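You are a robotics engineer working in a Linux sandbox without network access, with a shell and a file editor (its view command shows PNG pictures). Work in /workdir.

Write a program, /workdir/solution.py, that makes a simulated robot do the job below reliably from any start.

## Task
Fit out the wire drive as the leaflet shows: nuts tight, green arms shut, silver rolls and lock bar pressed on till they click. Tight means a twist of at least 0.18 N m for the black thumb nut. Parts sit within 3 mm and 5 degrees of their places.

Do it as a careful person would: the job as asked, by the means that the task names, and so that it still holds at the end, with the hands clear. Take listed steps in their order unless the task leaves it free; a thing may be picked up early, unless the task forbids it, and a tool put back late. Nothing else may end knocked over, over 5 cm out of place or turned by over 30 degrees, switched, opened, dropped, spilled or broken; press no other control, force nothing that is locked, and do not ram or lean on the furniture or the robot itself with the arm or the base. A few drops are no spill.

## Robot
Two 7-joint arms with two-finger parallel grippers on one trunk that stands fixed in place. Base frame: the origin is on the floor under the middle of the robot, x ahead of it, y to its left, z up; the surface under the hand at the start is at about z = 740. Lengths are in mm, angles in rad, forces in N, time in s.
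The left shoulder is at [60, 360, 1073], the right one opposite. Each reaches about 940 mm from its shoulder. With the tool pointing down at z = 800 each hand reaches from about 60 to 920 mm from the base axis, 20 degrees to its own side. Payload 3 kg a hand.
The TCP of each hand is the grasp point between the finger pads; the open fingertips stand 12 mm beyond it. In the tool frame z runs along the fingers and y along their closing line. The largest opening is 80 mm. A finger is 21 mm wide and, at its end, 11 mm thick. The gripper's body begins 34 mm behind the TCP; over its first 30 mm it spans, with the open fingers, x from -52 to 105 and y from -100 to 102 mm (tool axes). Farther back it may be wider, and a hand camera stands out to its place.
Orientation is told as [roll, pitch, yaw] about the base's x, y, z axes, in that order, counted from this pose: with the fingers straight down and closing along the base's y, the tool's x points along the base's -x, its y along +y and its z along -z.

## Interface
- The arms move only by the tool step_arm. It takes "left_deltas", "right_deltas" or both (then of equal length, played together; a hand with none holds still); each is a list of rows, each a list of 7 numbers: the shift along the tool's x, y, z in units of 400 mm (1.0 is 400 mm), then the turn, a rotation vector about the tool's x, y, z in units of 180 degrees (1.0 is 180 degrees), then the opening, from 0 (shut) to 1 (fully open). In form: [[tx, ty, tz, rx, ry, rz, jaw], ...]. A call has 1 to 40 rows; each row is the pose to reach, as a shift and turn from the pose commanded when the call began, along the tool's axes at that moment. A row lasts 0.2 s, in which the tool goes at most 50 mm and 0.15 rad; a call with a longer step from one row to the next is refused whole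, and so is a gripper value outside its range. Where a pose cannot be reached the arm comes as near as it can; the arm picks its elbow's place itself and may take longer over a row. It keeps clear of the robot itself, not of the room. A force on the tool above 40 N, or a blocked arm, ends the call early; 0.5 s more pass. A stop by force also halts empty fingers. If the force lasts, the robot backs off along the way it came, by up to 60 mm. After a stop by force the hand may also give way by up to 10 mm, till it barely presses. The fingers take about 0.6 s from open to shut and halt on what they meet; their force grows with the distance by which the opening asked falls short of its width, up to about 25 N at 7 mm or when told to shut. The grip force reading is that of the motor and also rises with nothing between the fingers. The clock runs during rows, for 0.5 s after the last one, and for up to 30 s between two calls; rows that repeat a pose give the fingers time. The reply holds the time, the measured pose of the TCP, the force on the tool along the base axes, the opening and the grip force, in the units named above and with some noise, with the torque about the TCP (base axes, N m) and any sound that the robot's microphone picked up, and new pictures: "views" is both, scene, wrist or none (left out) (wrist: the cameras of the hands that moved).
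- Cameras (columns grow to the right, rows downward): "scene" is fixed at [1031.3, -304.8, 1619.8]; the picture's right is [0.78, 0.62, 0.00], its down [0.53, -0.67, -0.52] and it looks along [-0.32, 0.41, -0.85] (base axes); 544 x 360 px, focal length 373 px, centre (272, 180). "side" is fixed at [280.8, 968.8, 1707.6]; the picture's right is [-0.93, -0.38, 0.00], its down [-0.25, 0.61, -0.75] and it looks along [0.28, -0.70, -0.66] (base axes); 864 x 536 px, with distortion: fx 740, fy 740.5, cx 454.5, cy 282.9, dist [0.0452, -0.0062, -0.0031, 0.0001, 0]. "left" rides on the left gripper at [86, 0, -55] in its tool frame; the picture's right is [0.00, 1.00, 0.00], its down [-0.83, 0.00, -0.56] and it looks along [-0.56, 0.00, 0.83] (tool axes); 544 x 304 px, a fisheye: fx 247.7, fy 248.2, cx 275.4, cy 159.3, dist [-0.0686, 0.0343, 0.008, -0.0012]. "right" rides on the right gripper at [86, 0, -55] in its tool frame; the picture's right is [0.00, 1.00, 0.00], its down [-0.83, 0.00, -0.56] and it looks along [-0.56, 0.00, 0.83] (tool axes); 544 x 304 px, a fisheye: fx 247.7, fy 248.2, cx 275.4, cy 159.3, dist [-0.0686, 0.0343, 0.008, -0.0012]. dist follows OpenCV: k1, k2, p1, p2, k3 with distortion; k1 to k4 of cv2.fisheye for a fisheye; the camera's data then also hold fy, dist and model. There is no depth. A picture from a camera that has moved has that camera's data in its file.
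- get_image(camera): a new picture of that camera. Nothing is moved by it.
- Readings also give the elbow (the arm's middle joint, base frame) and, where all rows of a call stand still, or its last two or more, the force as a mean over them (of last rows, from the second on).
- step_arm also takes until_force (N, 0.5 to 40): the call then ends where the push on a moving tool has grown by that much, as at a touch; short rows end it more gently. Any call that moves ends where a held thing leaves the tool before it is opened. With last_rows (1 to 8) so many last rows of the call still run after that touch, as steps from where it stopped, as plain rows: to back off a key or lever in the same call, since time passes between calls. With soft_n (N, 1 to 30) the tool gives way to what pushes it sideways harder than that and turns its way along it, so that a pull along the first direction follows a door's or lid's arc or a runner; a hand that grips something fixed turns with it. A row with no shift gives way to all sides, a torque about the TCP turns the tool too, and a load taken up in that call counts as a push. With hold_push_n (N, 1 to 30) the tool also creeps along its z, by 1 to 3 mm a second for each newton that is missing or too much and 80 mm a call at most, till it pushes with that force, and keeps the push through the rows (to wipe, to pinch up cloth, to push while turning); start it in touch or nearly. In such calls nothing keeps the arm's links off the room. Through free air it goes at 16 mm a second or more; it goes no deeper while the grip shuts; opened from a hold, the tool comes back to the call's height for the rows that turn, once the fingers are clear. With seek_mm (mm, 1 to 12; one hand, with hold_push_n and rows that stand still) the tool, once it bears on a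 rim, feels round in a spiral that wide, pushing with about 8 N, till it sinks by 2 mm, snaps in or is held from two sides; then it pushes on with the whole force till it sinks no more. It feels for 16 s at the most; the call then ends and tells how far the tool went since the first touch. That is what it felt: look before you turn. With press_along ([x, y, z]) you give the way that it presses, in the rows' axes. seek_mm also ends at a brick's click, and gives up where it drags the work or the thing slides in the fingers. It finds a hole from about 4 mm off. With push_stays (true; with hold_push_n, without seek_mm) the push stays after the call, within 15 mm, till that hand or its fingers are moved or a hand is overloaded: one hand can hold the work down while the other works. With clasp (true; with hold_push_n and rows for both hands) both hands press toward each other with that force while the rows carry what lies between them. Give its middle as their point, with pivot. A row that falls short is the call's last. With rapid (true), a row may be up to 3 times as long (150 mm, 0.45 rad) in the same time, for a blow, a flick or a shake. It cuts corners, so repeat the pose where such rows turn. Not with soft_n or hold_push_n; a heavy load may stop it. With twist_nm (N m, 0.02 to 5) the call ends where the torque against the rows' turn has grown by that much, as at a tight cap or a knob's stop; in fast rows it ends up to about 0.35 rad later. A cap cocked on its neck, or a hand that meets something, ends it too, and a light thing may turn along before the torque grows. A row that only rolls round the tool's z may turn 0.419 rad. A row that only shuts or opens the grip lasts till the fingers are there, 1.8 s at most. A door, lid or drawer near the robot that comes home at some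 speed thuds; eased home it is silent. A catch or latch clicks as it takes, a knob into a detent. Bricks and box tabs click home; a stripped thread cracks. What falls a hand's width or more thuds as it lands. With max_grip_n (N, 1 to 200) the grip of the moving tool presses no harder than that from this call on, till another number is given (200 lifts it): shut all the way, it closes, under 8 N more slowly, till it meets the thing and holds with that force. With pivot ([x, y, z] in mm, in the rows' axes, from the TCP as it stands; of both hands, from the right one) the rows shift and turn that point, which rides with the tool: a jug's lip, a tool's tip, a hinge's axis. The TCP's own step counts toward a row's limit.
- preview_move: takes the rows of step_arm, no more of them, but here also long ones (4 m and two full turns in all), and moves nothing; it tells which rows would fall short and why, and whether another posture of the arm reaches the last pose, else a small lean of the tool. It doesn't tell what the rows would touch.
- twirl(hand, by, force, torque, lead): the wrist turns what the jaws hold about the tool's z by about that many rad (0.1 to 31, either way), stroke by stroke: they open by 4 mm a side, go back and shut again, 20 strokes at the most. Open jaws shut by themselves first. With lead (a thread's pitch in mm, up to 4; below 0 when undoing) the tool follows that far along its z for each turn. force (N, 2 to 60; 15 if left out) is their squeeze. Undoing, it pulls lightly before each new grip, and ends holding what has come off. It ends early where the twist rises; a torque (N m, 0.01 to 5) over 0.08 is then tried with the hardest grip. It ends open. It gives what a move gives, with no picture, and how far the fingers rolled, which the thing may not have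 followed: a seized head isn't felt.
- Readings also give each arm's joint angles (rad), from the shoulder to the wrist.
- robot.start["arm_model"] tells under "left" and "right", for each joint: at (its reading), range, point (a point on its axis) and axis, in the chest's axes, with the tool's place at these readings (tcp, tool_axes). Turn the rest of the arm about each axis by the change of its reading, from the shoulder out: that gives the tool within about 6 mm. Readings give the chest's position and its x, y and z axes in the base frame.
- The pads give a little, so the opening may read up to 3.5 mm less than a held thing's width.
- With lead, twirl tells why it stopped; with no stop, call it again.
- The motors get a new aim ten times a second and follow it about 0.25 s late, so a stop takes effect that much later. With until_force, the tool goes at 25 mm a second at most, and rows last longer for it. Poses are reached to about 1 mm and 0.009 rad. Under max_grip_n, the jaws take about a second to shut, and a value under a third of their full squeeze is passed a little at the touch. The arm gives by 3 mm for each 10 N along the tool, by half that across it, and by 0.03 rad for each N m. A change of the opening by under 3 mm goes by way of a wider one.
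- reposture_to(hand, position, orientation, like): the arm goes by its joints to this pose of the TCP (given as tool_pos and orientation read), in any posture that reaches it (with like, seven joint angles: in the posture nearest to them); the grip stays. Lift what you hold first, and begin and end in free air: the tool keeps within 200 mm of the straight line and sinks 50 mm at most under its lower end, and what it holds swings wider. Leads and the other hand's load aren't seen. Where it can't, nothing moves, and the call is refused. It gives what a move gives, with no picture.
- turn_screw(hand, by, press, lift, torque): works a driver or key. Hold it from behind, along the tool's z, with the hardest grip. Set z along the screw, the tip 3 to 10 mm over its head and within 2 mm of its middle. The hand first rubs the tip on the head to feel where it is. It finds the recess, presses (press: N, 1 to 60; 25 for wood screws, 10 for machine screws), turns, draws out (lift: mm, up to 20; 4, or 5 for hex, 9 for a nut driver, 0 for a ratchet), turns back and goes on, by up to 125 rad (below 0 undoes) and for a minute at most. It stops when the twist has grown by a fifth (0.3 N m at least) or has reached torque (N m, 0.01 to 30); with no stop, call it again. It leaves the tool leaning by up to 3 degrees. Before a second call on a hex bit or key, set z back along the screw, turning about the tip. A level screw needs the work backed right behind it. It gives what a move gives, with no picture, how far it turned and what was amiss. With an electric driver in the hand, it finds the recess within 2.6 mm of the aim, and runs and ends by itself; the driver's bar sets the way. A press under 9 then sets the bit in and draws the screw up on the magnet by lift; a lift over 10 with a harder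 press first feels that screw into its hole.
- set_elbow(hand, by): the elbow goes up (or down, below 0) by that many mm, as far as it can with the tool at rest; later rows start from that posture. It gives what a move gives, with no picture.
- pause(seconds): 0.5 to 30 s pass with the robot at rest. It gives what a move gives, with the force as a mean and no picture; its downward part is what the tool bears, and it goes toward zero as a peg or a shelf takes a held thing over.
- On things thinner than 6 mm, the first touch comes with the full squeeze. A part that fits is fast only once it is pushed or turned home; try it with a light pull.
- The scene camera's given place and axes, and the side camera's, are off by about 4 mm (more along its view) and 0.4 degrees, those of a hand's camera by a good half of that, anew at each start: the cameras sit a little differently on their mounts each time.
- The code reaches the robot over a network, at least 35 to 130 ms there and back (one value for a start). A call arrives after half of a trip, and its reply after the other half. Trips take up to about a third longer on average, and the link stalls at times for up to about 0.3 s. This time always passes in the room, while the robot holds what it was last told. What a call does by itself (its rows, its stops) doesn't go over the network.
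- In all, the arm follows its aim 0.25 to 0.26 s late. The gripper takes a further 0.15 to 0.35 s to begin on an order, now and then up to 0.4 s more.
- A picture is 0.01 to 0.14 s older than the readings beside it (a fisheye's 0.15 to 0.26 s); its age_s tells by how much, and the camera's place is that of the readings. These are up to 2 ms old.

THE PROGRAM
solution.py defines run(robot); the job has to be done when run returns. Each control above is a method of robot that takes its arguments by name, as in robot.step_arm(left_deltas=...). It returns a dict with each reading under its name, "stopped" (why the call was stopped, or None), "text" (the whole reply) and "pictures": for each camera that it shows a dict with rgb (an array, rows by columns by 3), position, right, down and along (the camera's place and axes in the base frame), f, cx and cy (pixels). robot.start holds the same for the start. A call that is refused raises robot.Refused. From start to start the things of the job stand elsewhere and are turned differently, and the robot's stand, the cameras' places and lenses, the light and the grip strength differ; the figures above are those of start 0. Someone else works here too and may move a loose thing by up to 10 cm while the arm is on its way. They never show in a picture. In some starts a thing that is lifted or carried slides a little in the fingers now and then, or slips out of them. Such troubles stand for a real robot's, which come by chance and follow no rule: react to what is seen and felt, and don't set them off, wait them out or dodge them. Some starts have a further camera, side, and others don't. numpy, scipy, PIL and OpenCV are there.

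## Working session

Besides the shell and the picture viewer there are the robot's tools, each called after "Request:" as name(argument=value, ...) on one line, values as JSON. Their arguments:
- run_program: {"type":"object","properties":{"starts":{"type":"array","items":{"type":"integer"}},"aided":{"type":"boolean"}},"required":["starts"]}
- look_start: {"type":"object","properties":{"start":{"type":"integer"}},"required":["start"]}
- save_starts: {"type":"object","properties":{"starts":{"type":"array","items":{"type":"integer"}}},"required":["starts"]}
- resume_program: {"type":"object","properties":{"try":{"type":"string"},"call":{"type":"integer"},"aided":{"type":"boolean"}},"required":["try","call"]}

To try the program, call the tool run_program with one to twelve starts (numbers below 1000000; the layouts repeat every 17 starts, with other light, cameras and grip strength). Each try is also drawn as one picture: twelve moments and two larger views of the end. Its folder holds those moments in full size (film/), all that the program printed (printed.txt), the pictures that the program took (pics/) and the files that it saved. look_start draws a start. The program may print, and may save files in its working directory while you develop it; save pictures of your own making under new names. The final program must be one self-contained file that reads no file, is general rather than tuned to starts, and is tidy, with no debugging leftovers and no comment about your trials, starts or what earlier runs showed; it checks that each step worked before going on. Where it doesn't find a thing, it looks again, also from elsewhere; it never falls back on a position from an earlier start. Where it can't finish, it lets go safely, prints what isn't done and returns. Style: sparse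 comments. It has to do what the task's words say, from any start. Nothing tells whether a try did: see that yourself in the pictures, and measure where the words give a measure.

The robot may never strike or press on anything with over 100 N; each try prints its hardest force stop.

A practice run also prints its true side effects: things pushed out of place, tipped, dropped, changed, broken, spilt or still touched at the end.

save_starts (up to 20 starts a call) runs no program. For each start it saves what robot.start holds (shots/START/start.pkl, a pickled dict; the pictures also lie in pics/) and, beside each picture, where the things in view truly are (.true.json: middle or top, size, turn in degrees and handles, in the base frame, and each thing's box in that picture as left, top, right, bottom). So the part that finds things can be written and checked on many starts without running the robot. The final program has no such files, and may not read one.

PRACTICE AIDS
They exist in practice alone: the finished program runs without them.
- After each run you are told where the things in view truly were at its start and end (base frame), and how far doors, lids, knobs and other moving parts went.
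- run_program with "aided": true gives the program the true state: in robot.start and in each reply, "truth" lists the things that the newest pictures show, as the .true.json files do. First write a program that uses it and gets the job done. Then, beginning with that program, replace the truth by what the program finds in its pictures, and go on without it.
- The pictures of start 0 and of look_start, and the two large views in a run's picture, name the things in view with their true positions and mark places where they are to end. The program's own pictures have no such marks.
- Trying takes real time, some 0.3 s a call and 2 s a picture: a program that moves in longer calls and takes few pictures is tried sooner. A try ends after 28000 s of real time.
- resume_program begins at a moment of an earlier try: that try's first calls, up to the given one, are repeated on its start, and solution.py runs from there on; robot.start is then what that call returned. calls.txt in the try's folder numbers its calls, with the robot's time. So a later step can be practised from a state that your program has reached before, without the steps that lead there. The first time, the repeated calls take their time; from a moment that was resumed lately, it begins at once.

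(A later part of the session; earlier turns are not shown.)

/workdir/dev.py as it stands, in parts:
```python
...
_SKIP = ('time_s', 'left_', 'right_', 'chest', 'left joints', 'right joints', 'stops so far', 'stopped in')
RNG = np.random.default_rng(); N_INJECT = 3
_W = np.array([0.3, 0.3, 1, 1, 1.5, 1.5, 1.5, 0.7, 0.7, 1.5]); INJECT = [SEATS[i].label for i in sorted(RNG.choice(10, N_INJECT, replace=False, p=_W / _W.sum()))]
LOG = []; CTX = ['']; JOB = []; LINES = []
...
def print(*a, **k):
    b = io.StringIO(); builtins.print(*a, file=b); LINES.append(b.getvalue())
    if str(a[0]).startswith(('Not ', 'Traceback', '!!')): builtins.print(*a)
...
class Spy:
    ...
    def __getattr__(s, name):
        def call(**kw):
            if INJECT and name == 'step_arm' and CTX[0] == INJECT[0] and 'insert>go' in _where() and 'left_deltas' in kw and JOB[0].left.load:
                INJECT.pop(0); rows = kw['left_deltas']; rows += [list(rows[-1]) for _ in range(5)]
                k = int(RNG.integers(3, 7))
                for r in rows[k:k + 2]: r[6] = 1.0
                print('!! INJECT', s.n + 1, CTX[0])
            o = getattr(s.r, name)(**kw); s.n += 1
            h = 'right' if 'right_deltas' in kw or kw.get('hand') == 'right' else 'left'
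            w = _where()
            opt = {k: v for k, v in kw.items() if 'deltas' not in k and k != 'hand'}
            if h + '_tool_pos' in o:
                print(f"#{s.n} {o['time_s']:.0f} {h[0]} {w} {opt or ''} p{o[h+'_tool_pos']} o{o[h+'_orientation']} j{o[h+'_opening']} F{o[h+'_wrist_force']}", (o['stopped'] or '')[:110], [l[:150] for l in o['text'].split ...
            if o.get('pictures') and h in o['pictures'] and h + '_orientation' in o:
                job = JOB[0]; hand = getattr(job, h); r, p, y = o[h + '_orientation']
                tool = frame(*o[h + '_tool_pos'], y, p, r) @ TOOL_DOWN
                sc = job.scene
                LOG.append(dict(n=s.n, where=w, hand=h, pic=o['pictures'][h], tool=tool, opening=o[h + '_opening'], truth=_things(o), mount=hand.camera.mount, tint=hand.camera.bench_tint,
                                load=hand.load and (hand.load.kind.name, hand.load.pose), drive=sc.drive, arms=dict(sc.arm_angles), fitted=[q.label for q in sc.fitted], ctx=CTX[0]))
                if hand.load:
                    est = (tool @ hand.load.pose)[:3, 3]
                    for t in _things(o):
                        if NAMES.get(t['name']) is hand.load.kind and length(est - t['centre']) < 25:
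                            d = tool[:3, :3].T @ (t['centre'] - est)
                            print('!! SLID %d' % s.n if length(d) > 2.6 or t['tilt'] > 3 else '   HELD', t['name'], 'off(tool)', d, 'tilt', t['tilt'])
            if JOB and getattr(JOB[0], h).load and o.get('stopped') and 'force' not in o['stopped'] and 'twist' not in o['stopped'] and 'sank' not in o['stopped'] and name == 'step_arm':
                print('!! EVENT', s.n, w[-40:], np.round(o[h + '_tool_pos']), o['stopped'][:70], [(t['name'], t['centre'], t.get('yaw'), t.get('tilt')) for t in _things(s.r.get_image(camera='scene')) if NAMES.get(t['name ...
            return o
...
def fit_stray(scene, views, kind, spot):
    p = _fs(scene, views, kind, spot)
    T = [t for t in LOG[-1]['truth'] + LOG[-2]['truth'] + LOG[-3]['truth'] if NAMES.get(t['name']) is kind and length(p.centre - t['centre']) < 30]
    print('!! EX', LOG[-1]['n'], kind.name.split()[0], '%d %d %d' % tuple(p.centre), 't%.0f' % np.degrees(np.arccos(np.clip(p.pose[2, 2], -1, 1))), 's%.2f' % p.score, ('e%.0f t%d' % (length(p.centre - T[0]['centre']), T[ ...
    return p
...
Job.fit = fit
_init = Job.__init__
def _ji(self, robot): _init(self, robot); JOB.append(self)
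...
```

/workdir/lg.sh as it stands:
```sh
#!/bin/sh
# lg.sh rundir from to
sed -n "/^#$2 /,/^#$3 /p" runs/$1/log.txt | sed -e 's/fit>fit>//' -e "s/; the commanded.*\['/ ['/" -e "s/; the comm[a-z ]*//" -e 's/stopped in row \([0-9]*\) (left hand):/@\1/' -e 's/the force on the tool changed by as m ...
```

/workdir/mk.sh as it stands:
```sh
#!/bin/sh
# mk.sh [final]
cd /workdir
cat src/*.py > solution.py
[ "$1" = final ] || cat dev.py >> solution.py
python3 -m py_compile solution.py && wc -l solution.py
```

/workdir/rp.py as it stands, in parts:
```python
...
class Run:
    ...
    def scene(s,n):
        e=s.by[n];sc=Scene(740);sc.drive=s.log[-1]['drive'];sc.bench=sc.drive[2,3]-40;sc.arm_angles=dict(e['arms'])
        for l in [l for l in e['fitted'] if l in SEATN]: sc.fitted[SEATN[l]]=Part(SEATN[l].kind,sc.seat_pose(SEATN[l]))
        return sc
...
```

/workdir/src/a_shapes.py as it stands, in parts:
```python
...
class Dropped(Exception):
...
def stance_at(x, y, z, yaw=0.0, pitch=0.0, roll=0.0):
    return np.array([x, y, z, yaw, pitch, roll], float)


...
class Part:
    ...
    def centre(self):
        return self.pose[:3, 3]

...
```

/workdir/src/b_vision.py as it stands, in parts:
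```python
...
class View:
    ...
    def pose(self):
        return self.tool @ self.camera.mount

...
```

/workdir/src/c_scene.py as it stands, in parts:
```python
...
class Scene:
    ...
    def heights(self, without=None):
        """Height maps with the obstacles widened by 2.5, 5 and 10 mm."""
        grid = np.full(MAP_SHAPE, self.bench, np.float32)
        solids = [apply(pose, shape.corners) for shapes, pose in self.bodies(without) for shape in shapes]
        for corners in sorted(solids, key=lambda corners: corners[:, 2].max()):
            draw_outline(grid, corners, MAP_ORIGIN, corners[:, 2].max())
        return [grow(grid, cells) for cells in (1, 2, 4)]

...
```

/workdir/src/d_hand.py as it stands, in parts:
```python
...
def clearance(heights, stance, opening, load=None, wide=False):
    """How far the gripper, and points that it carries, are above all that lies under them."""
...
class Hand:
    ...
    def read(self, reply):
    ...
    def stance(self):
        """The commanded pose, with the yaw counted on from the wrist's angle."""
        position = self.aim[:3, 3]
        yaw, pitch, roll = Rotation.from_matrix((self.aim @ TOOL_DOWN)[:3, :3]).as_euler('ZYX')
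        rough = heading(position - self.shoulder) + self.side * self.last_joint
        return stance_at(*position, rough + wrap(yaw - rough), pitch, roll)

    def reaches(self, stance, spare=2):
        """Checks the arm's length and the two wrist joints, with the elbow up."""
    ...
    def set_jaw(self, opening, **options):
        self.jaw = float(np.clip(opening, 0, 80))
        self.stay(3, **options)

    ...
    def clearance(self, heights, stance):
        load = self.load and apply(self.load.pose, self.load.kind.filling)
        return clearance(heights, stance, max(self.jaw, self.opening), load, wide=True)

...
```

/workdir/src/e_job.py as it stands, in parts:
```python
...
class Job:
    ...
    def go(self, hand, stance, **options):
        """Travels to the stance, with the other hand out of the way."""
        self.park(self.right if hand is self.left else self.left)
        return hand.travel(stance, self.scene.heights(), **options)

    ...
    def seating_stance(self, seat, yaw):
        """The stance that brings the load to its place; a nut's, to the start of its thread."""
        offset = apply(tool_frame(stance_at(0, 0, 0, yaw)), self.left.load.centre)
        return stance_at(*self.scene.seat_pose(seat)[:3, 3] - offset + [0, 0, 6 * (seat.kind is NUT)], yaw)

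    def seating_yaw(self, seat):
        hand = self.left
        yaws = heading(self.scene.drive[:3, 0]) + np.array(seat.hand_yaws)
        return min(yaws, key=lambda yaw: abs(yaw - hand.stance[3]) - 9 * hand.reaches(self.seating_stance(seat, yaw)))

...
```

```bash
cd /workdir; ./lg.sh 027_start200 216 230 230; echo; ./lg.sh 027_start201 184 192 230; echo; ./lg.sh 027_start205 257 264 230
```

```text
#216 977 l insert>press>rise>move  p[739.5, 13.6, 801.8] o[0.0, -0.002, 0.004] j38.9 F[0.5, 3.2, 0.4]  
#217 978 l insert>press>stay {hold_push_n: 12} p[739.6, 13.9, 800.3] o[0.0, -0.002, 0.004] j38.9 F[-2.9, 5.5, 11.0]  [heard: snap]
#218 979 l insert>press>rise>move  p[739.6, 13.9, 800.3] o[0.0, -0.002, 0.004] j38.9 F[-0.4, 2.9, 5.4]  
   DEPTH right silver roll [ 0.  -0.1  0.3] heard: snap
#219 982 l release>set_jaw>stay  p[739.6, 13.9, 800.3] o[0.0, -0.002, 0.004] j46.7 F[-0.1, -0.4, 0.5]  
#220 984 l release>rise>move {views: wrist} p[739.4, 13.5, 837.1] o[0.0, -0.002, 0.004] j46.7 F[-0.1, 0.3, 0.7]  
   SITS [-1.1 -0.   1.5] 0.89
== FIT lock bar
#221 989 l shut_arms>look_from>go {views: wrist} p[750.5, 49.9, 889.6] o[-0.002, -0.004, -1.57] j79.6 F[-0.7, -0.3, 1.0]  
   DRIVE [760.14, 50.12, 779.2] 0.0007 {1: 0.6, -1: 0.1} share 0.83 mount [87.6, -2.18, -58.68]
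#222 994 l fetch>confirm>look_from>go>park  p[431.4, 522.3, 999.6] o[-0.004, 0.002, -0.004] j79.6 F[0.2, 0.8, -0.3]  
#223 998 r fetch>confirm>look_from>go {views: wrist} p[780.3, -168.8, 817.3] o[-0.004, 0.004, 1.007] j36.1 F[0.1, -0.6, 1.0]  
   SAW lock [ 782.  -168.4] s0.97 e[0.  0.6] 0d
#224 1001 r fetch>pick>go  p[780.2, -168.7, 774.4] o[0.002, 0.0, 1.005] j36.1 F[-1.0, -0.7, -0.1]  
#225 1002 r fetch>pick>move {until_force: 6} p[781.5, -168.3, 753.9] o[0.001, 0.0, 1.007] j36.1 F[-1.0, -0.7, 0.5]  
#226 1004 r fetch>pick>set_jaw>stay {views: wrist} p[781.5, -168.4, 753.7] o[0.001, 0.0, 1.007] j0.0 F[0.2, -0.4, 0.6]  
#227 1006 r fetch>pick>set_jaw>stay  p[781.5, -168.4, 753.7] o[0.001, 0.0, 1.007] j36.2 F[-0.3, 0.2, -0.2]  
#228 1009 r fetch>pick>rise>move  p[780.8, -168.7, 798.8] o[0.001, 0.0, 1.007] j36.2 F[0.6, -0.4, -1.1]  
#229 1012 r fetch>confirm>examine>look_from>go {views: wrist} p[781.2, -167.9, 840.6] o[0.002, -0.003, 0.002] j79.8 F[-0.4, 0.0, -0.1]  
#230 1015 r fetch>confirm>examine>look_from>go {views: wrist} p[781.9, -168.0, 840.7] o[0.0, 0.002, 1.098] j79.8 F[-0.8, -0.5, 0.4]  

#184 932 l release>set_jaw>stay  p[715.2, -27.6, 807.3] o[-0.005, 0.003, -1.565] j19.1 F[-0.3, 0.0, -0.2]  
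#185 935 l release>rise>move {views: wrist} p[714.4, -27.7, 846.2] o[-0.005, 0.003, -1.565] j19.1 F[0.7, -0.8, -1.4]  
   SITS [-0.3 -1.2 -1. ] 0.82
== FIT yellow guide
#186 940 l fetch>confirm>look_from>go {views: wrist} p[838.3, 213.6, 829.1] o[-0.298, -0.096, 0.517] j48.2 F[-0.4, -0.2, -0.7]  
   SAW yellow [844.9 203.5] s0.77 e[-2.1 -0.5] -19d
#187 944 l fetch>pick>go  p[845.2, 202.7, 790.5] o[-0.155, 0.002, 0.155] j36.1 F[-0.3, -0.3, -0.2]  
#188 946 l fetch>pick>move {until_force: 6} p[845.1, 203.3, 770.1] o[-0.157, 0.002, 0.155] j36.1 F[0.1, 0.2, 0.0] @7 touch
#189 947 l fetch>pick>set_jaw>stay  p[845.1, 203.2, 770.1] o[-0.155, 0.0, 0.155] j36.1 F[0.1, 0.7, 0.2]  
#190 950 l fetch>pick>rise>move  p[845.7, 202.8, 815.9] o[-0.155, 0.0, 0.155] j36.1 F[0.6, -0.3, 0.6]  
#191 952 l fetch>confirm>examine>look_from>go {views: wrist} p[816.1, 208.2, 815.8] o[0.003, 0.002, 0.005] j80.0 F[0.0, -0.9, -0.5]  
#192 956 l fetch>confirm>examine>look_from>go {views: wrist} p[815.3, 209.5, 824.8] o[0.004, 0.007, -1.098] j80.0 F[-0.2, -0.5, 0.6]  

#257 1084 r fetch>confirm>examine>look_from>go {views: wrist} p[641.4, -132.0, 842.0] o[0.003, -0.002, -1.199] j80.0 F[0.3, 0.2, 1.1]  
!! EX 257 lock 641 -132 747 t0 s0.91 e1 t0
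#258 1098 r fetch>pick>go>park  p[428.7, -520.2, 998.6] o[0.001, -0.005, 0.0] j80.0 F[0.5, 0.3, 0.4]  
#259 1103 l fetch>pick>go  p[639.8, -133.5, 774.9] o[0.0, -0.002, -1.391] j36.7 F[-0.3, -0.4, -0.3]  
#260 1105 l fetch>pick>move {until_force: 6} p[638.1, -133.8, 754.8] o[0.0, -0.002, -1.391] j36.7 F[0.2, -0.1, 0.1]  
#261 1106 l fetch>pick>set_jaw>stay  p[638.2, -133.8, 755.0] o[0.0, -0.002, -1.391] j36.7 F[-0.3, -0.7, 1.0]  
#262 1109 l fetch>pick>rise>move  p[637.4, -132.1, 800.1] o[0.0, -0.002, -1.391] j36.7 F[-0.2, 0.5, -0.1]  
#263 1114 l fetch>confirm>examine>look_from>go>park  p[429.8, 518.9, 1002.8] o[-0.003, 0.002, -0.003] j36.7 F[0.5, 0.2, -0.3]  
#264 1118 r fetch>confirm>examine>look_from>go {views: wrist} p[641.7, -132.4, 842.3] o[0.0, 0.0, 0.003] j80.0 F[0.6, 0.9, 0.0]  
```

```bash
cd /workdir; python3 - <<'EOF'
s=open('dev.py').read()
a=s.index("            if INJECT and name == 'step_arm'");b=s.index("            o = getattr(s.r, name)")
s=s[:a]+s[b:]
s=s.replace("_init = Job.__init__","""_ins = Job.insert
def insert(self, seat):
    if INJECT and seat.label == INJECT[0]:
        INJECT.pop(0); hand = self.left; goal = self.seating_stance(seat, self.seating_yaw(seat)); H = self.scene.heights()
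        for _ in range(500):
            xy = hand.stance[:2] + RNG.uniform(*FRACTION) * (goal[:2] - hand.stance[:2])
            st = stance_at(*xy, 800, hand.stance[3] + RNG.uniform(-1.5, 1.5), RNG.choice([-0.5, 0.6, 0.9, 1.1]), RNG.uniform(-0.5, 0.5))
            st[2] += max(0, 15 - hand.clearance(H, st))
            if hand.reaches(st, 20) and -3.5 < st[3] < 2.5: break
        self.go(hand, st); load, hand.load = hand.load, None
        print('!! INJECT', self.robot.n, seat.label, st.round(1))
        hand.set_jaw(60)
        raise Dropped(load.kind, hand.lifted_at, hand.tool[:3, 3])
    return _ins(self, seat)
Job.insert = insert
_sd = Job.set_down
def set_down(self, hand):
    k = hand.load.kind; _sd(self, hand); p = self.scene.loose[-1]
    print('!! SET' if p.tumbled else '   SET', self.robot.n, hand.name[0], k.name.split()[0], '%d %d' % tuple(p.centre[:2]), 't%.0f' % np.degrees(np.arccos(np.clip(p.pose[2, 2], -1, 1))))
Job.set_down = set_down
_init = Job.__init__""")
s=s.replace("N_INJECT = 3","N_INJECT = 2; FRACTION = (0.0, 0.9)").replace("[0.3, 0.3, 1, 1, 1.5, 1.5, 1.5, 0.7, 0.7, 1.5]","[0.2, 0.2, 1, 1, 1.5, 1.5, 1.5, 0.4, 0.4, 1.2]")
s=s.replace("    print('!! EX', LOG","    print('!! EX' if p.score > 0.3 else '   EX', LOG")
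open('dev.py','w').write(s)
EOF
./mk.sh
```

```text
1741 solution.py
```

Request:
run_program(starts=[206,207,208,209,210,211], aided=true)

```text
start 206: the program ran to its end; ended at 1427 s after 313 calls; force stops 0; side effects: none; picture: runs/028_start206/film.png
truly, at the start (base frame, mm): gold drive roll middle [628.0, 269.0, 746.0], turned -79.0 degrees; gold drive roll middle [600.0, 343.0, 746.0], turned -99.0 degrees; blue wire guide middle [839.0, 357.0, 757.0], turned -126.0 degrees; yellow wire guide middle [911.0, 292.0, 757.0], turned -117.0 degrees; white wire guide middle [824.0, 265.0, 757.0], turned -106.0 degrees; black thumb nut middle [743.0, 222.0, 752.0], turned -107.0 degrees; silver pressure roll middle [616.0, -114.0, 746.0], turned -81.0 degrees; black thumb nut middle [760.0, 322.0, 752.0], turned -61.0 degrees; silver pressure roll middle [599.0, -247.0, 746.0], turned -126.0 degrees; red lock bar middle [681.0, -217.0, 748.0], turned -100.0 degrees; right pressure arm middle [789.0, -12.0, 787.0], turned to 45.0 degrees (shut 0.0, open 45.0); left pressure arm middle [789.0, 112.0, 787.0], turned to 45.0 degrees (shut 0.0, open 45.0)
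truly, at the end (base frame, mm): gold drive roll middle [694.0, 86.0, 792.0], turned -119.0 degrees; gold drive roll middle [694.0, 14.0, 792.0], turned -139.0 degrees; blue wire guide middle [715.0, 128.0, 797.0], turned -90.0 degrees; yellow wire guide middle [715.0, 50.0, 797.0], turned 90.0 degrees; white wire guide middle [715.0, -28.0, 797.0], turned -90.0 degrees; black thumb nut middle [695.0, 14.0, 810.0], turned -166.0 degrees; silver pressure roll middle [736.0, 86.0, 792.0], turned -2.0 degrees; black thumb nut middle [695.0, 86.0, 810.0], turned -118.0 degrees; silver pressure roll middle [736.0, 14.0, 792.0], turned -80.0 degrees; red lock bar middle [779.0, 50.0, 812.0], turned -90.0 degrees
truly, parts that move: right pressure arm turns from 0 (shut) to 45 (open) degrees: 45 at the start, -0 to 45 on the way, 0.3 at the end; left pressure arm turns from 0 (shut) to 45 (open) degrees: 45 at the start, -0 to 45 on the way, 0.5 at the end
!! INJECT 72 blue guide [729.7 155.1 867.7  -2.1   1.1  -0.2]
!! EX 84 blue 667 195 746 t90 s0.80 e1 t90
!! EX 90 blue 667 195 746 t90 s0.82 e1 t90
!! SET 99 l blue 674 315 t90
!! EX 105 blue 673 317 746 t89 s0.80 e1 t90
!! SET 114 l blue 668 341 t0
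!! EX 120 blue 668 341 757 t0 s0.78 e0 t0
!! SLID 125 blue wire guide off(tool) [-0.2 -0.2  2.9] tilt 0
!! INJECT 153 yellow guide [773.5 182.4 823.   -2.3  -0.5   0.2]
!! EX 163 yellow 776 201 748 t90 s0.82 e1 t90
!! EX 169 yellow 776 201 748 t90 s0.83 e0 t90
!! SET 179 l yellow 680 263 t0
!! EX 185 yellow 682 254 757 t0 s0.81 e1 t0
!! EVENT 213 fit>fit>insert>insert>go>travel>move [ 622. -107.  848.] stopped in row 7 (left hand): the held thing left the tool; the comman [('silver pressure roll', [616.0, -114.0, 746.0], -82.0, 0), ('silver pressure roll', [599.0, -247.0, 746.0], -126.0, 0)]
!! EX 223 silver 616 -114 746 t0 s0.81 e0 t0
!! EX 232 silver 616 -114 746 t0 s0.84 e0 t0
!! EVENT 259 fit>fit>insert>insert>go>travel>move [ 600. -175.  849.] stopped in row 8 (left hand): the held thing left the tool; the comman [('silver pressure roll', [736.0, 86.0, 792.0], -2.0, 0), ('silver pressure roll', [580.0, -197.0, 746.0], -131.0, 0)]
!! EX 269 silver 580 -197 746 t0 s0.83 e0 t0
!! EX 278 silver 580 -196 746 t0 s0.85 e1 t0
cpu 191 wall 1152 pics 139

start 207: the program ran to its end; ended at 1856 s after 389 calls; force stops 0; side effects: none; picture: runs/028_start207/film.png
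truly, at the start (base frame, mm): gold drive roll middle [598.0, 196.0, 746.0], turned -97.0 degrees; gold drive roll middle [696.0, 278.0, 746.0], turned -84.0 degrees; blue wire guide middle [743.0, 387.0, 757.0], turned -75.0 degrees; yellow wire guide middle [732.0, 337.0, 757.0], turned -76.0 degrees; white wire guide middle [798.0, 214.0, 757.0], turned -79.0 degrees; black thumb nut middle [774.0, 269.0, 752.0], turned -116.0 degrees; silver pressure roll middle [617.0, -60.0, 746.0], turned -85.0 degrees; black thumb nut middle [790.0, 369.0, 752.0], turned -78.0 degrees; silver pressure roll middle [666.0, -125.0, 746.0], turned -84.0 degrees; red lock bar middle [725.0, -235.0, 748.0], turned -108.0 degrees; right pressure arm middle [789.0, -12.0, 787.0], turned to 45.0 degrees (shut 0.0, open 45.0); left pressure arm middle [789.0, 112.0, 787.0], turned to 45.0 degrees (shut 0.0, open 45.0)
truly, at the end (base frame, mm): gold drive roll middle [695.0, 14.0, 792.0], turned -137.0 degrees; gold drive roll middle [695.0, 86.0, 792.0], turned -121.0 degrees; blue wire guide middle [743.0, 387.0, 757.0], turned -75.0 degrees; yellow wire guide middle [732.0, 337.0, 757.0], turned -76.0 degrees; white wire guide middle [798.0, 214.0, 757.0], turned -79.0 degrees; black thumb nut middle [567.0, 46.0, 752.0], turned 21.0 degrees; silver pressure roll middle [617.0, -60.0, 746.0], turned -85.0 degrees; black thumb nut middle [694.0, 86.0, 810.0], turned -138.0 degrees; silver pressure roll middle [666.0, -125.0, 746.0], turned -84.0 degrees; red lock bar middle [725.0, -235.0, 748.0], turned -108.0 degrees
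truly, parts that move: right pressure arm turns from 0 (shut) to 45 (open) degrees: 45 at the start, 45 to 45 on the way, 45 at the end; left pressure arm turns from 0 (shut) to 45 (open) degrees: 45 at the start, 45 to 45 on the way, 45 at the end
!! EX 27 gold 671 338 746 t0 s0.85 e0 t0
!! SLID 32 gold drive roll off(tool) [ 0.4 -0.1  2.7] tilt 0
!! SLID 52 black thumb nut off(tool) [ 0.2 -0.2  2.7] tilt 1
!! INJECT 67 right thumb nut [732.  133.9 863.7  -1.6   0.9   0.4]
!! EX 83 thumb 740 69 785 t17 s0.44 e9 t0
!! EX 160 thumb 738 74 790 t4 s0.61 e2 t0
!! SET 169 r thumb 605 75 t0
!! EX 176 thumb 603 75 752 t0 s0.89 e0 t0
!! EVENT 181 fit>fit>insert>insert>go>travel>move [625.  62. 845.] stopped in row 8 (left hand): the held thing left the tool; the comman [('black thumb nut', [567.0, 46.0, 752.0], 21.0, 180), ('black thumb nut', [694.0, 86.0, 810.0], -138.0, 0)]
!! EX 205 thumb 692 80 781 t152 s0.35 e29 t0
Not done: right thumb nut, blue guide, white guide, yellow guide, left silver roll, right silver roll, lock bar, arms shut; no thumb nut was found within reach
cpu 455 wall 1590 pics 273

start 208: the program ran to its end; ended at 1843 s after 435 calls; force stops 0; side effects: none; picture: runs/028_start208/film.png
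truly, at the start (base frame, mm): gold drive roll middle [616.0, 126.0, 746.0], turned -84.0 degrees; gold drive roll middle [649.0, 345.0, 746.0], turned -68.0 degrees; blue wire guide middle [738.0, 427.0, 757.0], turned -66.0 degrees; yellow wire guide middle [785.0, 269.0, 757.0], turned -66.0 degrees; white wire guide middle [845.0, 225.0, 757.0], turned -101.0 degrees; black thumb nut middle [671.0, 236.0, 752.0], turned -74.0 degrees; silver pressure roll middle [615.0, -148.0, 746.0], turned -81.0 degrees; black thumb nut middle [729.0, 332.0, 752.0], turned -117.0 degrees; silver pressure roll middle [698.0, -265.0, 746.0], turned -103.0 degrees; red lock bar middle [797.0, -130.0, 748.0], turned -123.0 degrees; right pressure arm middle [789.0, -12.0, 787.0], turned to 45.0 degrees (shut 0.0, open 45.0); left pressure arm middle [789.0, 112.0, 787.0], turned to 45.0 degrees (shut 0.0, open 45.0)
truly, at the end (base frame, mm): 
truly, parts that move: right pressure arm turns from 0 (shut) to 45 (open) degrees: 45 at the start, -0 to 45 on the way, 0.2 at the end; left pressure arm turns from 0 (shut) to 45 (open) degrees: 45 at the start, -0 to 45 on the way, 0 at the end
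!! INJECT 98 yellow guide [778.4 245.1 800.   -2.    0.6  -0. ]
!! EX 108 yellow 774 236 751 t90 s0.84 e1 t90
!! EX 114 yellow 774 236 751 t90 s0.86 e1 t90
!! EX 124 yellow 774 236 751 t90 s0.83 e0 t90
!! SET 133 l yellow 685 314 t90
!! EX 140 yellow 685 314 751 t90 s0.90 e0 t90
!! SET 148 l yellow 666 319 t0
!! EX 154 yellow 666 319 756 t0 s0.82 e1 t0
!! INJECT 226 lock bar [720.2 -28.5 869.5  -3.3   0.9  -0.1]
!! EX 238 lock 798 -155 753 t88 s0.75 e3 t90
!! EX 247 lock 798 -154 753 t90 s0.80 e3 t90
!! SET 256 r lock 597 -3 t90
!! EX 264 lock 599 -5 778 t90 s0.86 e0 t90
!! SET 274 r lock 614 -88 t0
!! EX 280 lock 614 -88 750 t1 s0.78 ?
!! EX 291 lock 614 -88 750 t1 s0.77 ?
!! SET 300 r lock 609 -89 t0
!! EX 306 lock 609 -89 750 t0 s0.70 ?
!! SLID 312 red lock bar off(tool) [0.1 0.2 2.8] tilt 180
!! SLID 317 red lock bar off(tool) [0.4 0.1 0.4] tilt 179
!! SLID 322 red lock bar off(tool) [ 1.   0.2 -0.3] tilt 180
!! SET 326 l lock 806 238 t0
!! EX 333 lock 806 239 747 t0 s0.92 ?
!! SLID 339 red lock bar off(tool) [0.4 0.3 0.5] tilt 180
!! SLID 344 red lock bar off(tool) [ 0.2 -0.2 -0.3] tilt 180
!! SLID 349 red lock bar off(tool) [-0.1 -0.2  0.6] tilt 180
!! SET 353 l lock 804 239 t0
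!! EX 360 lock 804 239 747 t0 s0.95 ?
!! SLID 366 red lock bar off(tool) [-0.2 -0.2  0.4] tilt 180
!! SLID 371 red lock bar off(tool) [-0.2 -0.1  0.1] tilt 180
!! SLID 376 red lock bar off(tool) [ 0.4 -0.2 -0.4] tilt 180
!! SET 380 l lock 805 240 t0
!! EX 387 lock 805 240 747 t0 s0.95 e0 t180
!! SLID 393 red lock bar off(tool) [ 0.2 -0.4 -0.5] tilt 180
!! SLID 398 red lock bar off(tool) [ 0.1 -0.1  0.3] tilt 180
!! SLID 403 red lock bar off(tool) [ 0.1 -0.1  0.3] tilt 180
!! SET 407 l lock 804 239 t0
!! EX 414 lock 804 239 747 t0 s0.92 e1 t180
!! SLID 420 red lock bar off(tool) [1.3 0.2 0.2] tilt 180
!! SLID 425 red lock bar off(tool) [ 0.9  0.1 -0.2] tilt 179
!! SLID 430 red lock bar off(tool) [ 0.4 -0.2  0.1] tilt 180
!! SET 434 l lock 804 239 t0
Not done: lock bar; the lock bar would not go on
cpu 405 wall 1630 pics 178

start 209: the program ran to its end; ended at 821 s after 169 calls; force stops 0; side effects: none; picture: runs/028_start209/film.png
truly, at the start (base frame, mm): gold drive roll middle [685.0, 271.0, 746.0], turned -79.0 degrees; gold drive roll middle [643.0, 338.0, 746.0], turned -64.0 degrees; blue wire guide middle [800.0, 310.0, 757.0], turned -121.0 degrees; yellow wire guide middle [837.0, 324.0, 757.0], turned -86.0 degrees; white wire guide middle [848.0, 261.0, 757.0], turned -114.0 degrees; black thumb nut middle [782.0, 223.0, 752.0], turned -80.0 degrees; silver pressure roll middle [722.0, -154.0, 746.0], turned -73.0 degrees; black thumb nut middle [864.0, 200.0, 752.0], turned -92.0 degrees; silver pressure roll middle [622.0, -231.0, 746.0], turned -77.0 degrees; red lock bar middle [834.0, -212.0, 748.0], turned -77.0 degrees; right pressure arm middle [789.0, -12.0, 787.0], turned to 45.0 degrees (shut 0.0, open 45.0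); left pressure arm middle [789.0, 112.0, 787.0], turned to 45.0 degrees (shut 0.0, open 45.0)
truly, at the end (base frame, mm): gold drive roll middle [694.0, 86.0, 792.0], turned -120.0 degrees; gold drive roll middle [695.0, 14.0, 792.0], turned -103.0 degrees; blue wire guide middle [800.0, 310.0, 757.0], turned -121.0 degrees; yellow wire guide middle [837.0, 324.0, 757.0], turned -86.0 degrees; white wire guide middle [848.0, 261.0, 757.0], turned -114.0 degrees; black thumb nut middle [694.0, 86.0, 810.0], turned -134.0 degrees; silver pressure roll middle [722.0, -154.0, 746.0], turned -73.0 degrees; black thumb nut middle [790.0, 180.0, 752.0], turned -158.0 degrees; silver pressure roll middle [622.0, -231.0, 746.0], turned -77.0 degrees; red lock bar middle [834.0, -212.0, 748.0], turned -77.0 degrees
truly, parts that move: right pressure arm turns from 0 (shut) to 45 (open) degrees: 45 at the start, 45 to 45 on the way, 45 at the end; left pressure arm turns from 0 (shut) to 45 (open) degrees: 45 at the start, 44.2 to 45 on the way, 44.2 at the end
!! SLID 30 gold drive roll off(tool) [ 0.6 -0.1  8.7] tilt 0
!! SLID 40 black thumb nut off(tool) [-0.3  0.   3.2] tilt 0
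!! INJECT 66 right thumb nut [802.3 204.7 831.1  -2.6   1.1  -0.4]
!! EX 77 thumb 789 179 751 t180 s0.79 e1 t180
!! EX 107 thumb 690 90 791 t180 s0.34 e20 t0
!! EX 156 thumb 694 91 791 t180 s0.30 e20 t0
Not done: right thumb nut, blue guide, white guide, yellow guide, left silver roll, right silver roll, lock bar, arms shut; no thumb nut was found within reach
cpu 160 wall 698 pics 103

start 210: the program ran to its end; ended at 1182 s after 272 calls; force stops 0; side effects: none; picture: runs/028_start210/film.png
truly, at the start (base frame, mm): gold drive roll middle [619.0, 236.0, 746.0], turned -54.0 degrees; gold drive roll middle [713.0, 237.0, 746.0], turned -92.0 degrees; blue wire guide middle [861.0, 351.0, 757.0], turned -120.0 degrees; yellow wire guide middle [776.0, 220.0, 757.0], turned -117.0 degrees; white wire guide middle [839.0, 267.0, 757.0], turned -115.0 degrees; black thumb nut middle [777.0, 271.0, 752.0], turned -115.0 degrees; silver pressure roll middle [623.0, -98.0, 746.0], turned -61.0 degrees; black thumb nut middle [656.0, 316.0, 752.0], turned -117.0 degrees; silver pressure roll middle [604.0, -204.0, 746.0], turned -126.0 degrees; red lock bar middle [755.0, -162.0, 748.0], turned -103.0 degrees; right pressure arm middle [789.0, -12.0, 787.0], turned to 45.0 degrees (shut 0.0, open 45.0); left pressure arm middle [789.0, 112.0, 787.0], turned to 45.0 degrees (shut 0.0, open 45.0)
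truly, at the end (base frame, mm): gold drive roll middle [695.0, 86.0, 792.0], turned -95.0 degrees; gold drive roll middle [695.0, 14.0, 792.0], turned -122.0 degrees; blue wire guide middle [715.0, 128.0, 797.0], turned -90.0 degrees; yellow wire guide middle [715.0, 50.0, 797.0], turned -90.0 degrees; white wire guide middle [715.0, -28.0, 797.0], turned -90.0 degrees; black thumb nut middle [695.0, 86.0, 810.0], turned -171.0 degrees; silver pressure roll middle [735.0, 14.0, 792.0], turned 29.0 degrees; black thumb nut middle [694.0, 14.0, 810.0], turned -173.0 degrees; silver pressure roll middle [736.0, 86.0, 792.0], turned -76.0 degrees; red lock bar middle [779.0, 50.0, 812.0], turned -90.0 degrees
truly, parts that move: right pressure arm turns from 0 (shut) to 45 (open) degrees: 45 at the start, -0 to 45 on the way, -0 at the end; left pressure arm turns from 0 (shut) to 45 (open) degrees: 45 at the start, -0 to 45 on the way, 0.3 at the end
!! INJECT 78 blue guide [808.9 363.1 821.3  -2.7   0.9  -0.5]
!! EX 89 blue 801 363 751 t90 s0.75 e1 t90
!! EX 95 blue 801 363 751 t90 s0.74 e1 t90
!! SET 103 l blue 792 345 t0
!! EX 109 blue 792 346 756 t0 s0.78 e1 t0
!! INJECT 194 lock bar [734.   -9.7 844.3  -1.5  -0.5   0. ]
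!! EX 210 lock 819 -25 787 t0 s0.76 e1 t0
!! EX 218 lock 819 -25 787 t0 s0.73 e1 t0
!! SET 227 r lock 634 -114 t0
!! EX 233 lock 626 -91 747 t0 s0.94 e1 t0
!! EX 244 lock 625 -91 747 t0 s0.98 e1 t0
!! SET 253 r lock 602 -125 t0
!! EX 260 lock 601 -124 747 t0 s0.88 e1 t0
cpu 164 wall 917 pics 117

start 211: the program ran to its end; ended at 1980 s after 483 calls; force stops 0; side effects: none; picture: runs/028_start211/film.png
truly, at the start (base frame, mm): gold drive roll middle [678.0, 222.0, 746.0], turned -71.0 degrees; gold drive roll middle [589.0, 282.0, 746.0], turned -71.0 degrees; blue wire guide middle [719.0, 400.0, 757.0], turned -76.0 degrees; yellow wire guide middle [822.0, 298.0, 757.0], turned -117.0 degrees; white wire guide middle [747.0, 248.0, 757.0], turned -83.0 degrees; black thumb nut middle [799.0, 230.0, 752.0], turned -90.0 degrees; silver pressure roll middle [597.0, -152.0, 746.0], turned -60.0 degrees; black thumb nut middle [792.0, 364.0, 752.0], turned -122.0 degrees; silver pressure roll middle [687.0, -237.0, 746.0], turned -85.0 degrees; red lock bar middle [907.0, -193.0, 748.0], turned -118.0 degrees; left pressure arm middle [789.0, 112.0, 787.0], turned to 45.0 degrees (shut 0.0, open 45.0); right pressure arm middle [789.0, -12.0, 787.0], turned to 45.0 degrees (shut 0.0, open 45.0)
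truly, at the end (base frame, mm): 
truly, parts that move: left pressure arm turns from 0 (shut) to 45 (open) degrees: 45 at the start, -0 to 45 on the way, 0.1 at the end; right pressure arm turns from 0 (shut) to 45 (open) degrees: 45 at the start, -0 to 45 on the way, 0 at the end
!! INJECT 57 right thumb nut [774.3 179.6 823.3  -2.3   0.9   0.1]
!! EX 73 thumb 779 274 751 t180 s0.86 e1 t180
!! EX 79 thumb 779 274 751 t180 s0.89 e0 t180
!! SET 87 l thumb 669 525 t180
!! EX 92 thumb 669 526 751 t180 s0.88 e0 t180
!! SET 100 l thumb 673 520 t90
!! EX 105 thumb 675 521 753 t90 s0.83 e1 t90
!! EX 114 thumb 675 521 753 t90 s0.81 e1 t90
!! SET 123 l thumb 671 505 t0
!! EX 128 thumb 664 504 751 t0 s0.88 e1 t0
!! INJECT 241 lock bar [750.7  13.2 845.   -0.1  -0.5  -0.1]
!! EX 252 lock 776 -40 792 t9 s0.79 e1 t169
!! EX 267 lock 776 -40 792 t10 s0.90 e0 t169
!! EX 279 lock 776 -40 793 t10 s0.85 e0 t169
!! EX 290 lock 776 -40 792 t10 s0.89 e0 t169
!! SET 299 r lock 610 -142 t0
!! EX 306 lock 609 -142 747 t0 s0.91 ?
!! EX 317 lock 609 -142 747 t0 s0.92 ?
!! EX 329 lock 609 -142 747 t0 s0.93 ?
!! SET 337 r lock 609 -149 t0
!! EX 343 lock 608 -150 747 t0 s0.92 ?
!! SLID 349 red lock bar off(tool) [-0.  -0.2 -0.8] tilt 179
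!! SLID 356 red lock bar off(tool) [-0.2  0.5 -0.6] tilt 180
!! SLID 361 red lock bar off(tool) [-0.1 -0.2 -0.2] tilt 179
!! SET 366 l lock 806 225 t0
!! EX 374 lock 806 226 747 t0 s0.88 ?
!! SLID 380 red lock bar off(tool) [-0.1 -0.1 -0.4] tilt 180
!! SLID 385 red lock bar off(tool) [-0.3 -0.2 -0.2] tilt 180
!! SLID 394 red lock bar off(tool) [0.3 0.3 0. ] tilt 180
!! SET 398 l lock 805 226 t0
!! EX 405 lock 805 226 747 t0 s0.84 ?
!! SLID 411 red lock bar off(tool) [-0.5  0.5  2. ] tilt 180
!! SLID 416 red lock bar off(tool) [-0.6 -0.4  0.3] tilt 180
!! SLID 421 red lock bar off(tool) [-1.   0.2  0.6] tilt 179
!! SET 425 l lock 788 239 t0
!! EX 432 lock 788 238 747 t0 s0.95 e0 t180
!! SLID 437 red lock bar off(tool) [-0.2  0.2 -0.6] tilt 180
!! SLID 442 red lock bar off(tool) [-0.3 -0.4 -0.2] tilt 180
!! SLID 447 red lock bar off(tool) [-0.3  0.   0.1] tilt 179
!! SET 451 l lock 804 225 t0
!! EX 458 lock 804 225 747 t0 s0.94 ?
!! SLID 464 red lock bar off(tool) [ 0.3 -0.2  0. ] tilt 180
!! SLID 473 red lock bar off(tool) [ 0.1  0.1 -0.3] tilt 180
!! SLID 478 red lock bar off(tool) [ 0.5 -0.4 -0.1] tilt 180
!! SET 482 l lock 790 241 t0
Not done: lock bar; the lock bar would not go on
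cpu 396 wall 1710 pics 195
```

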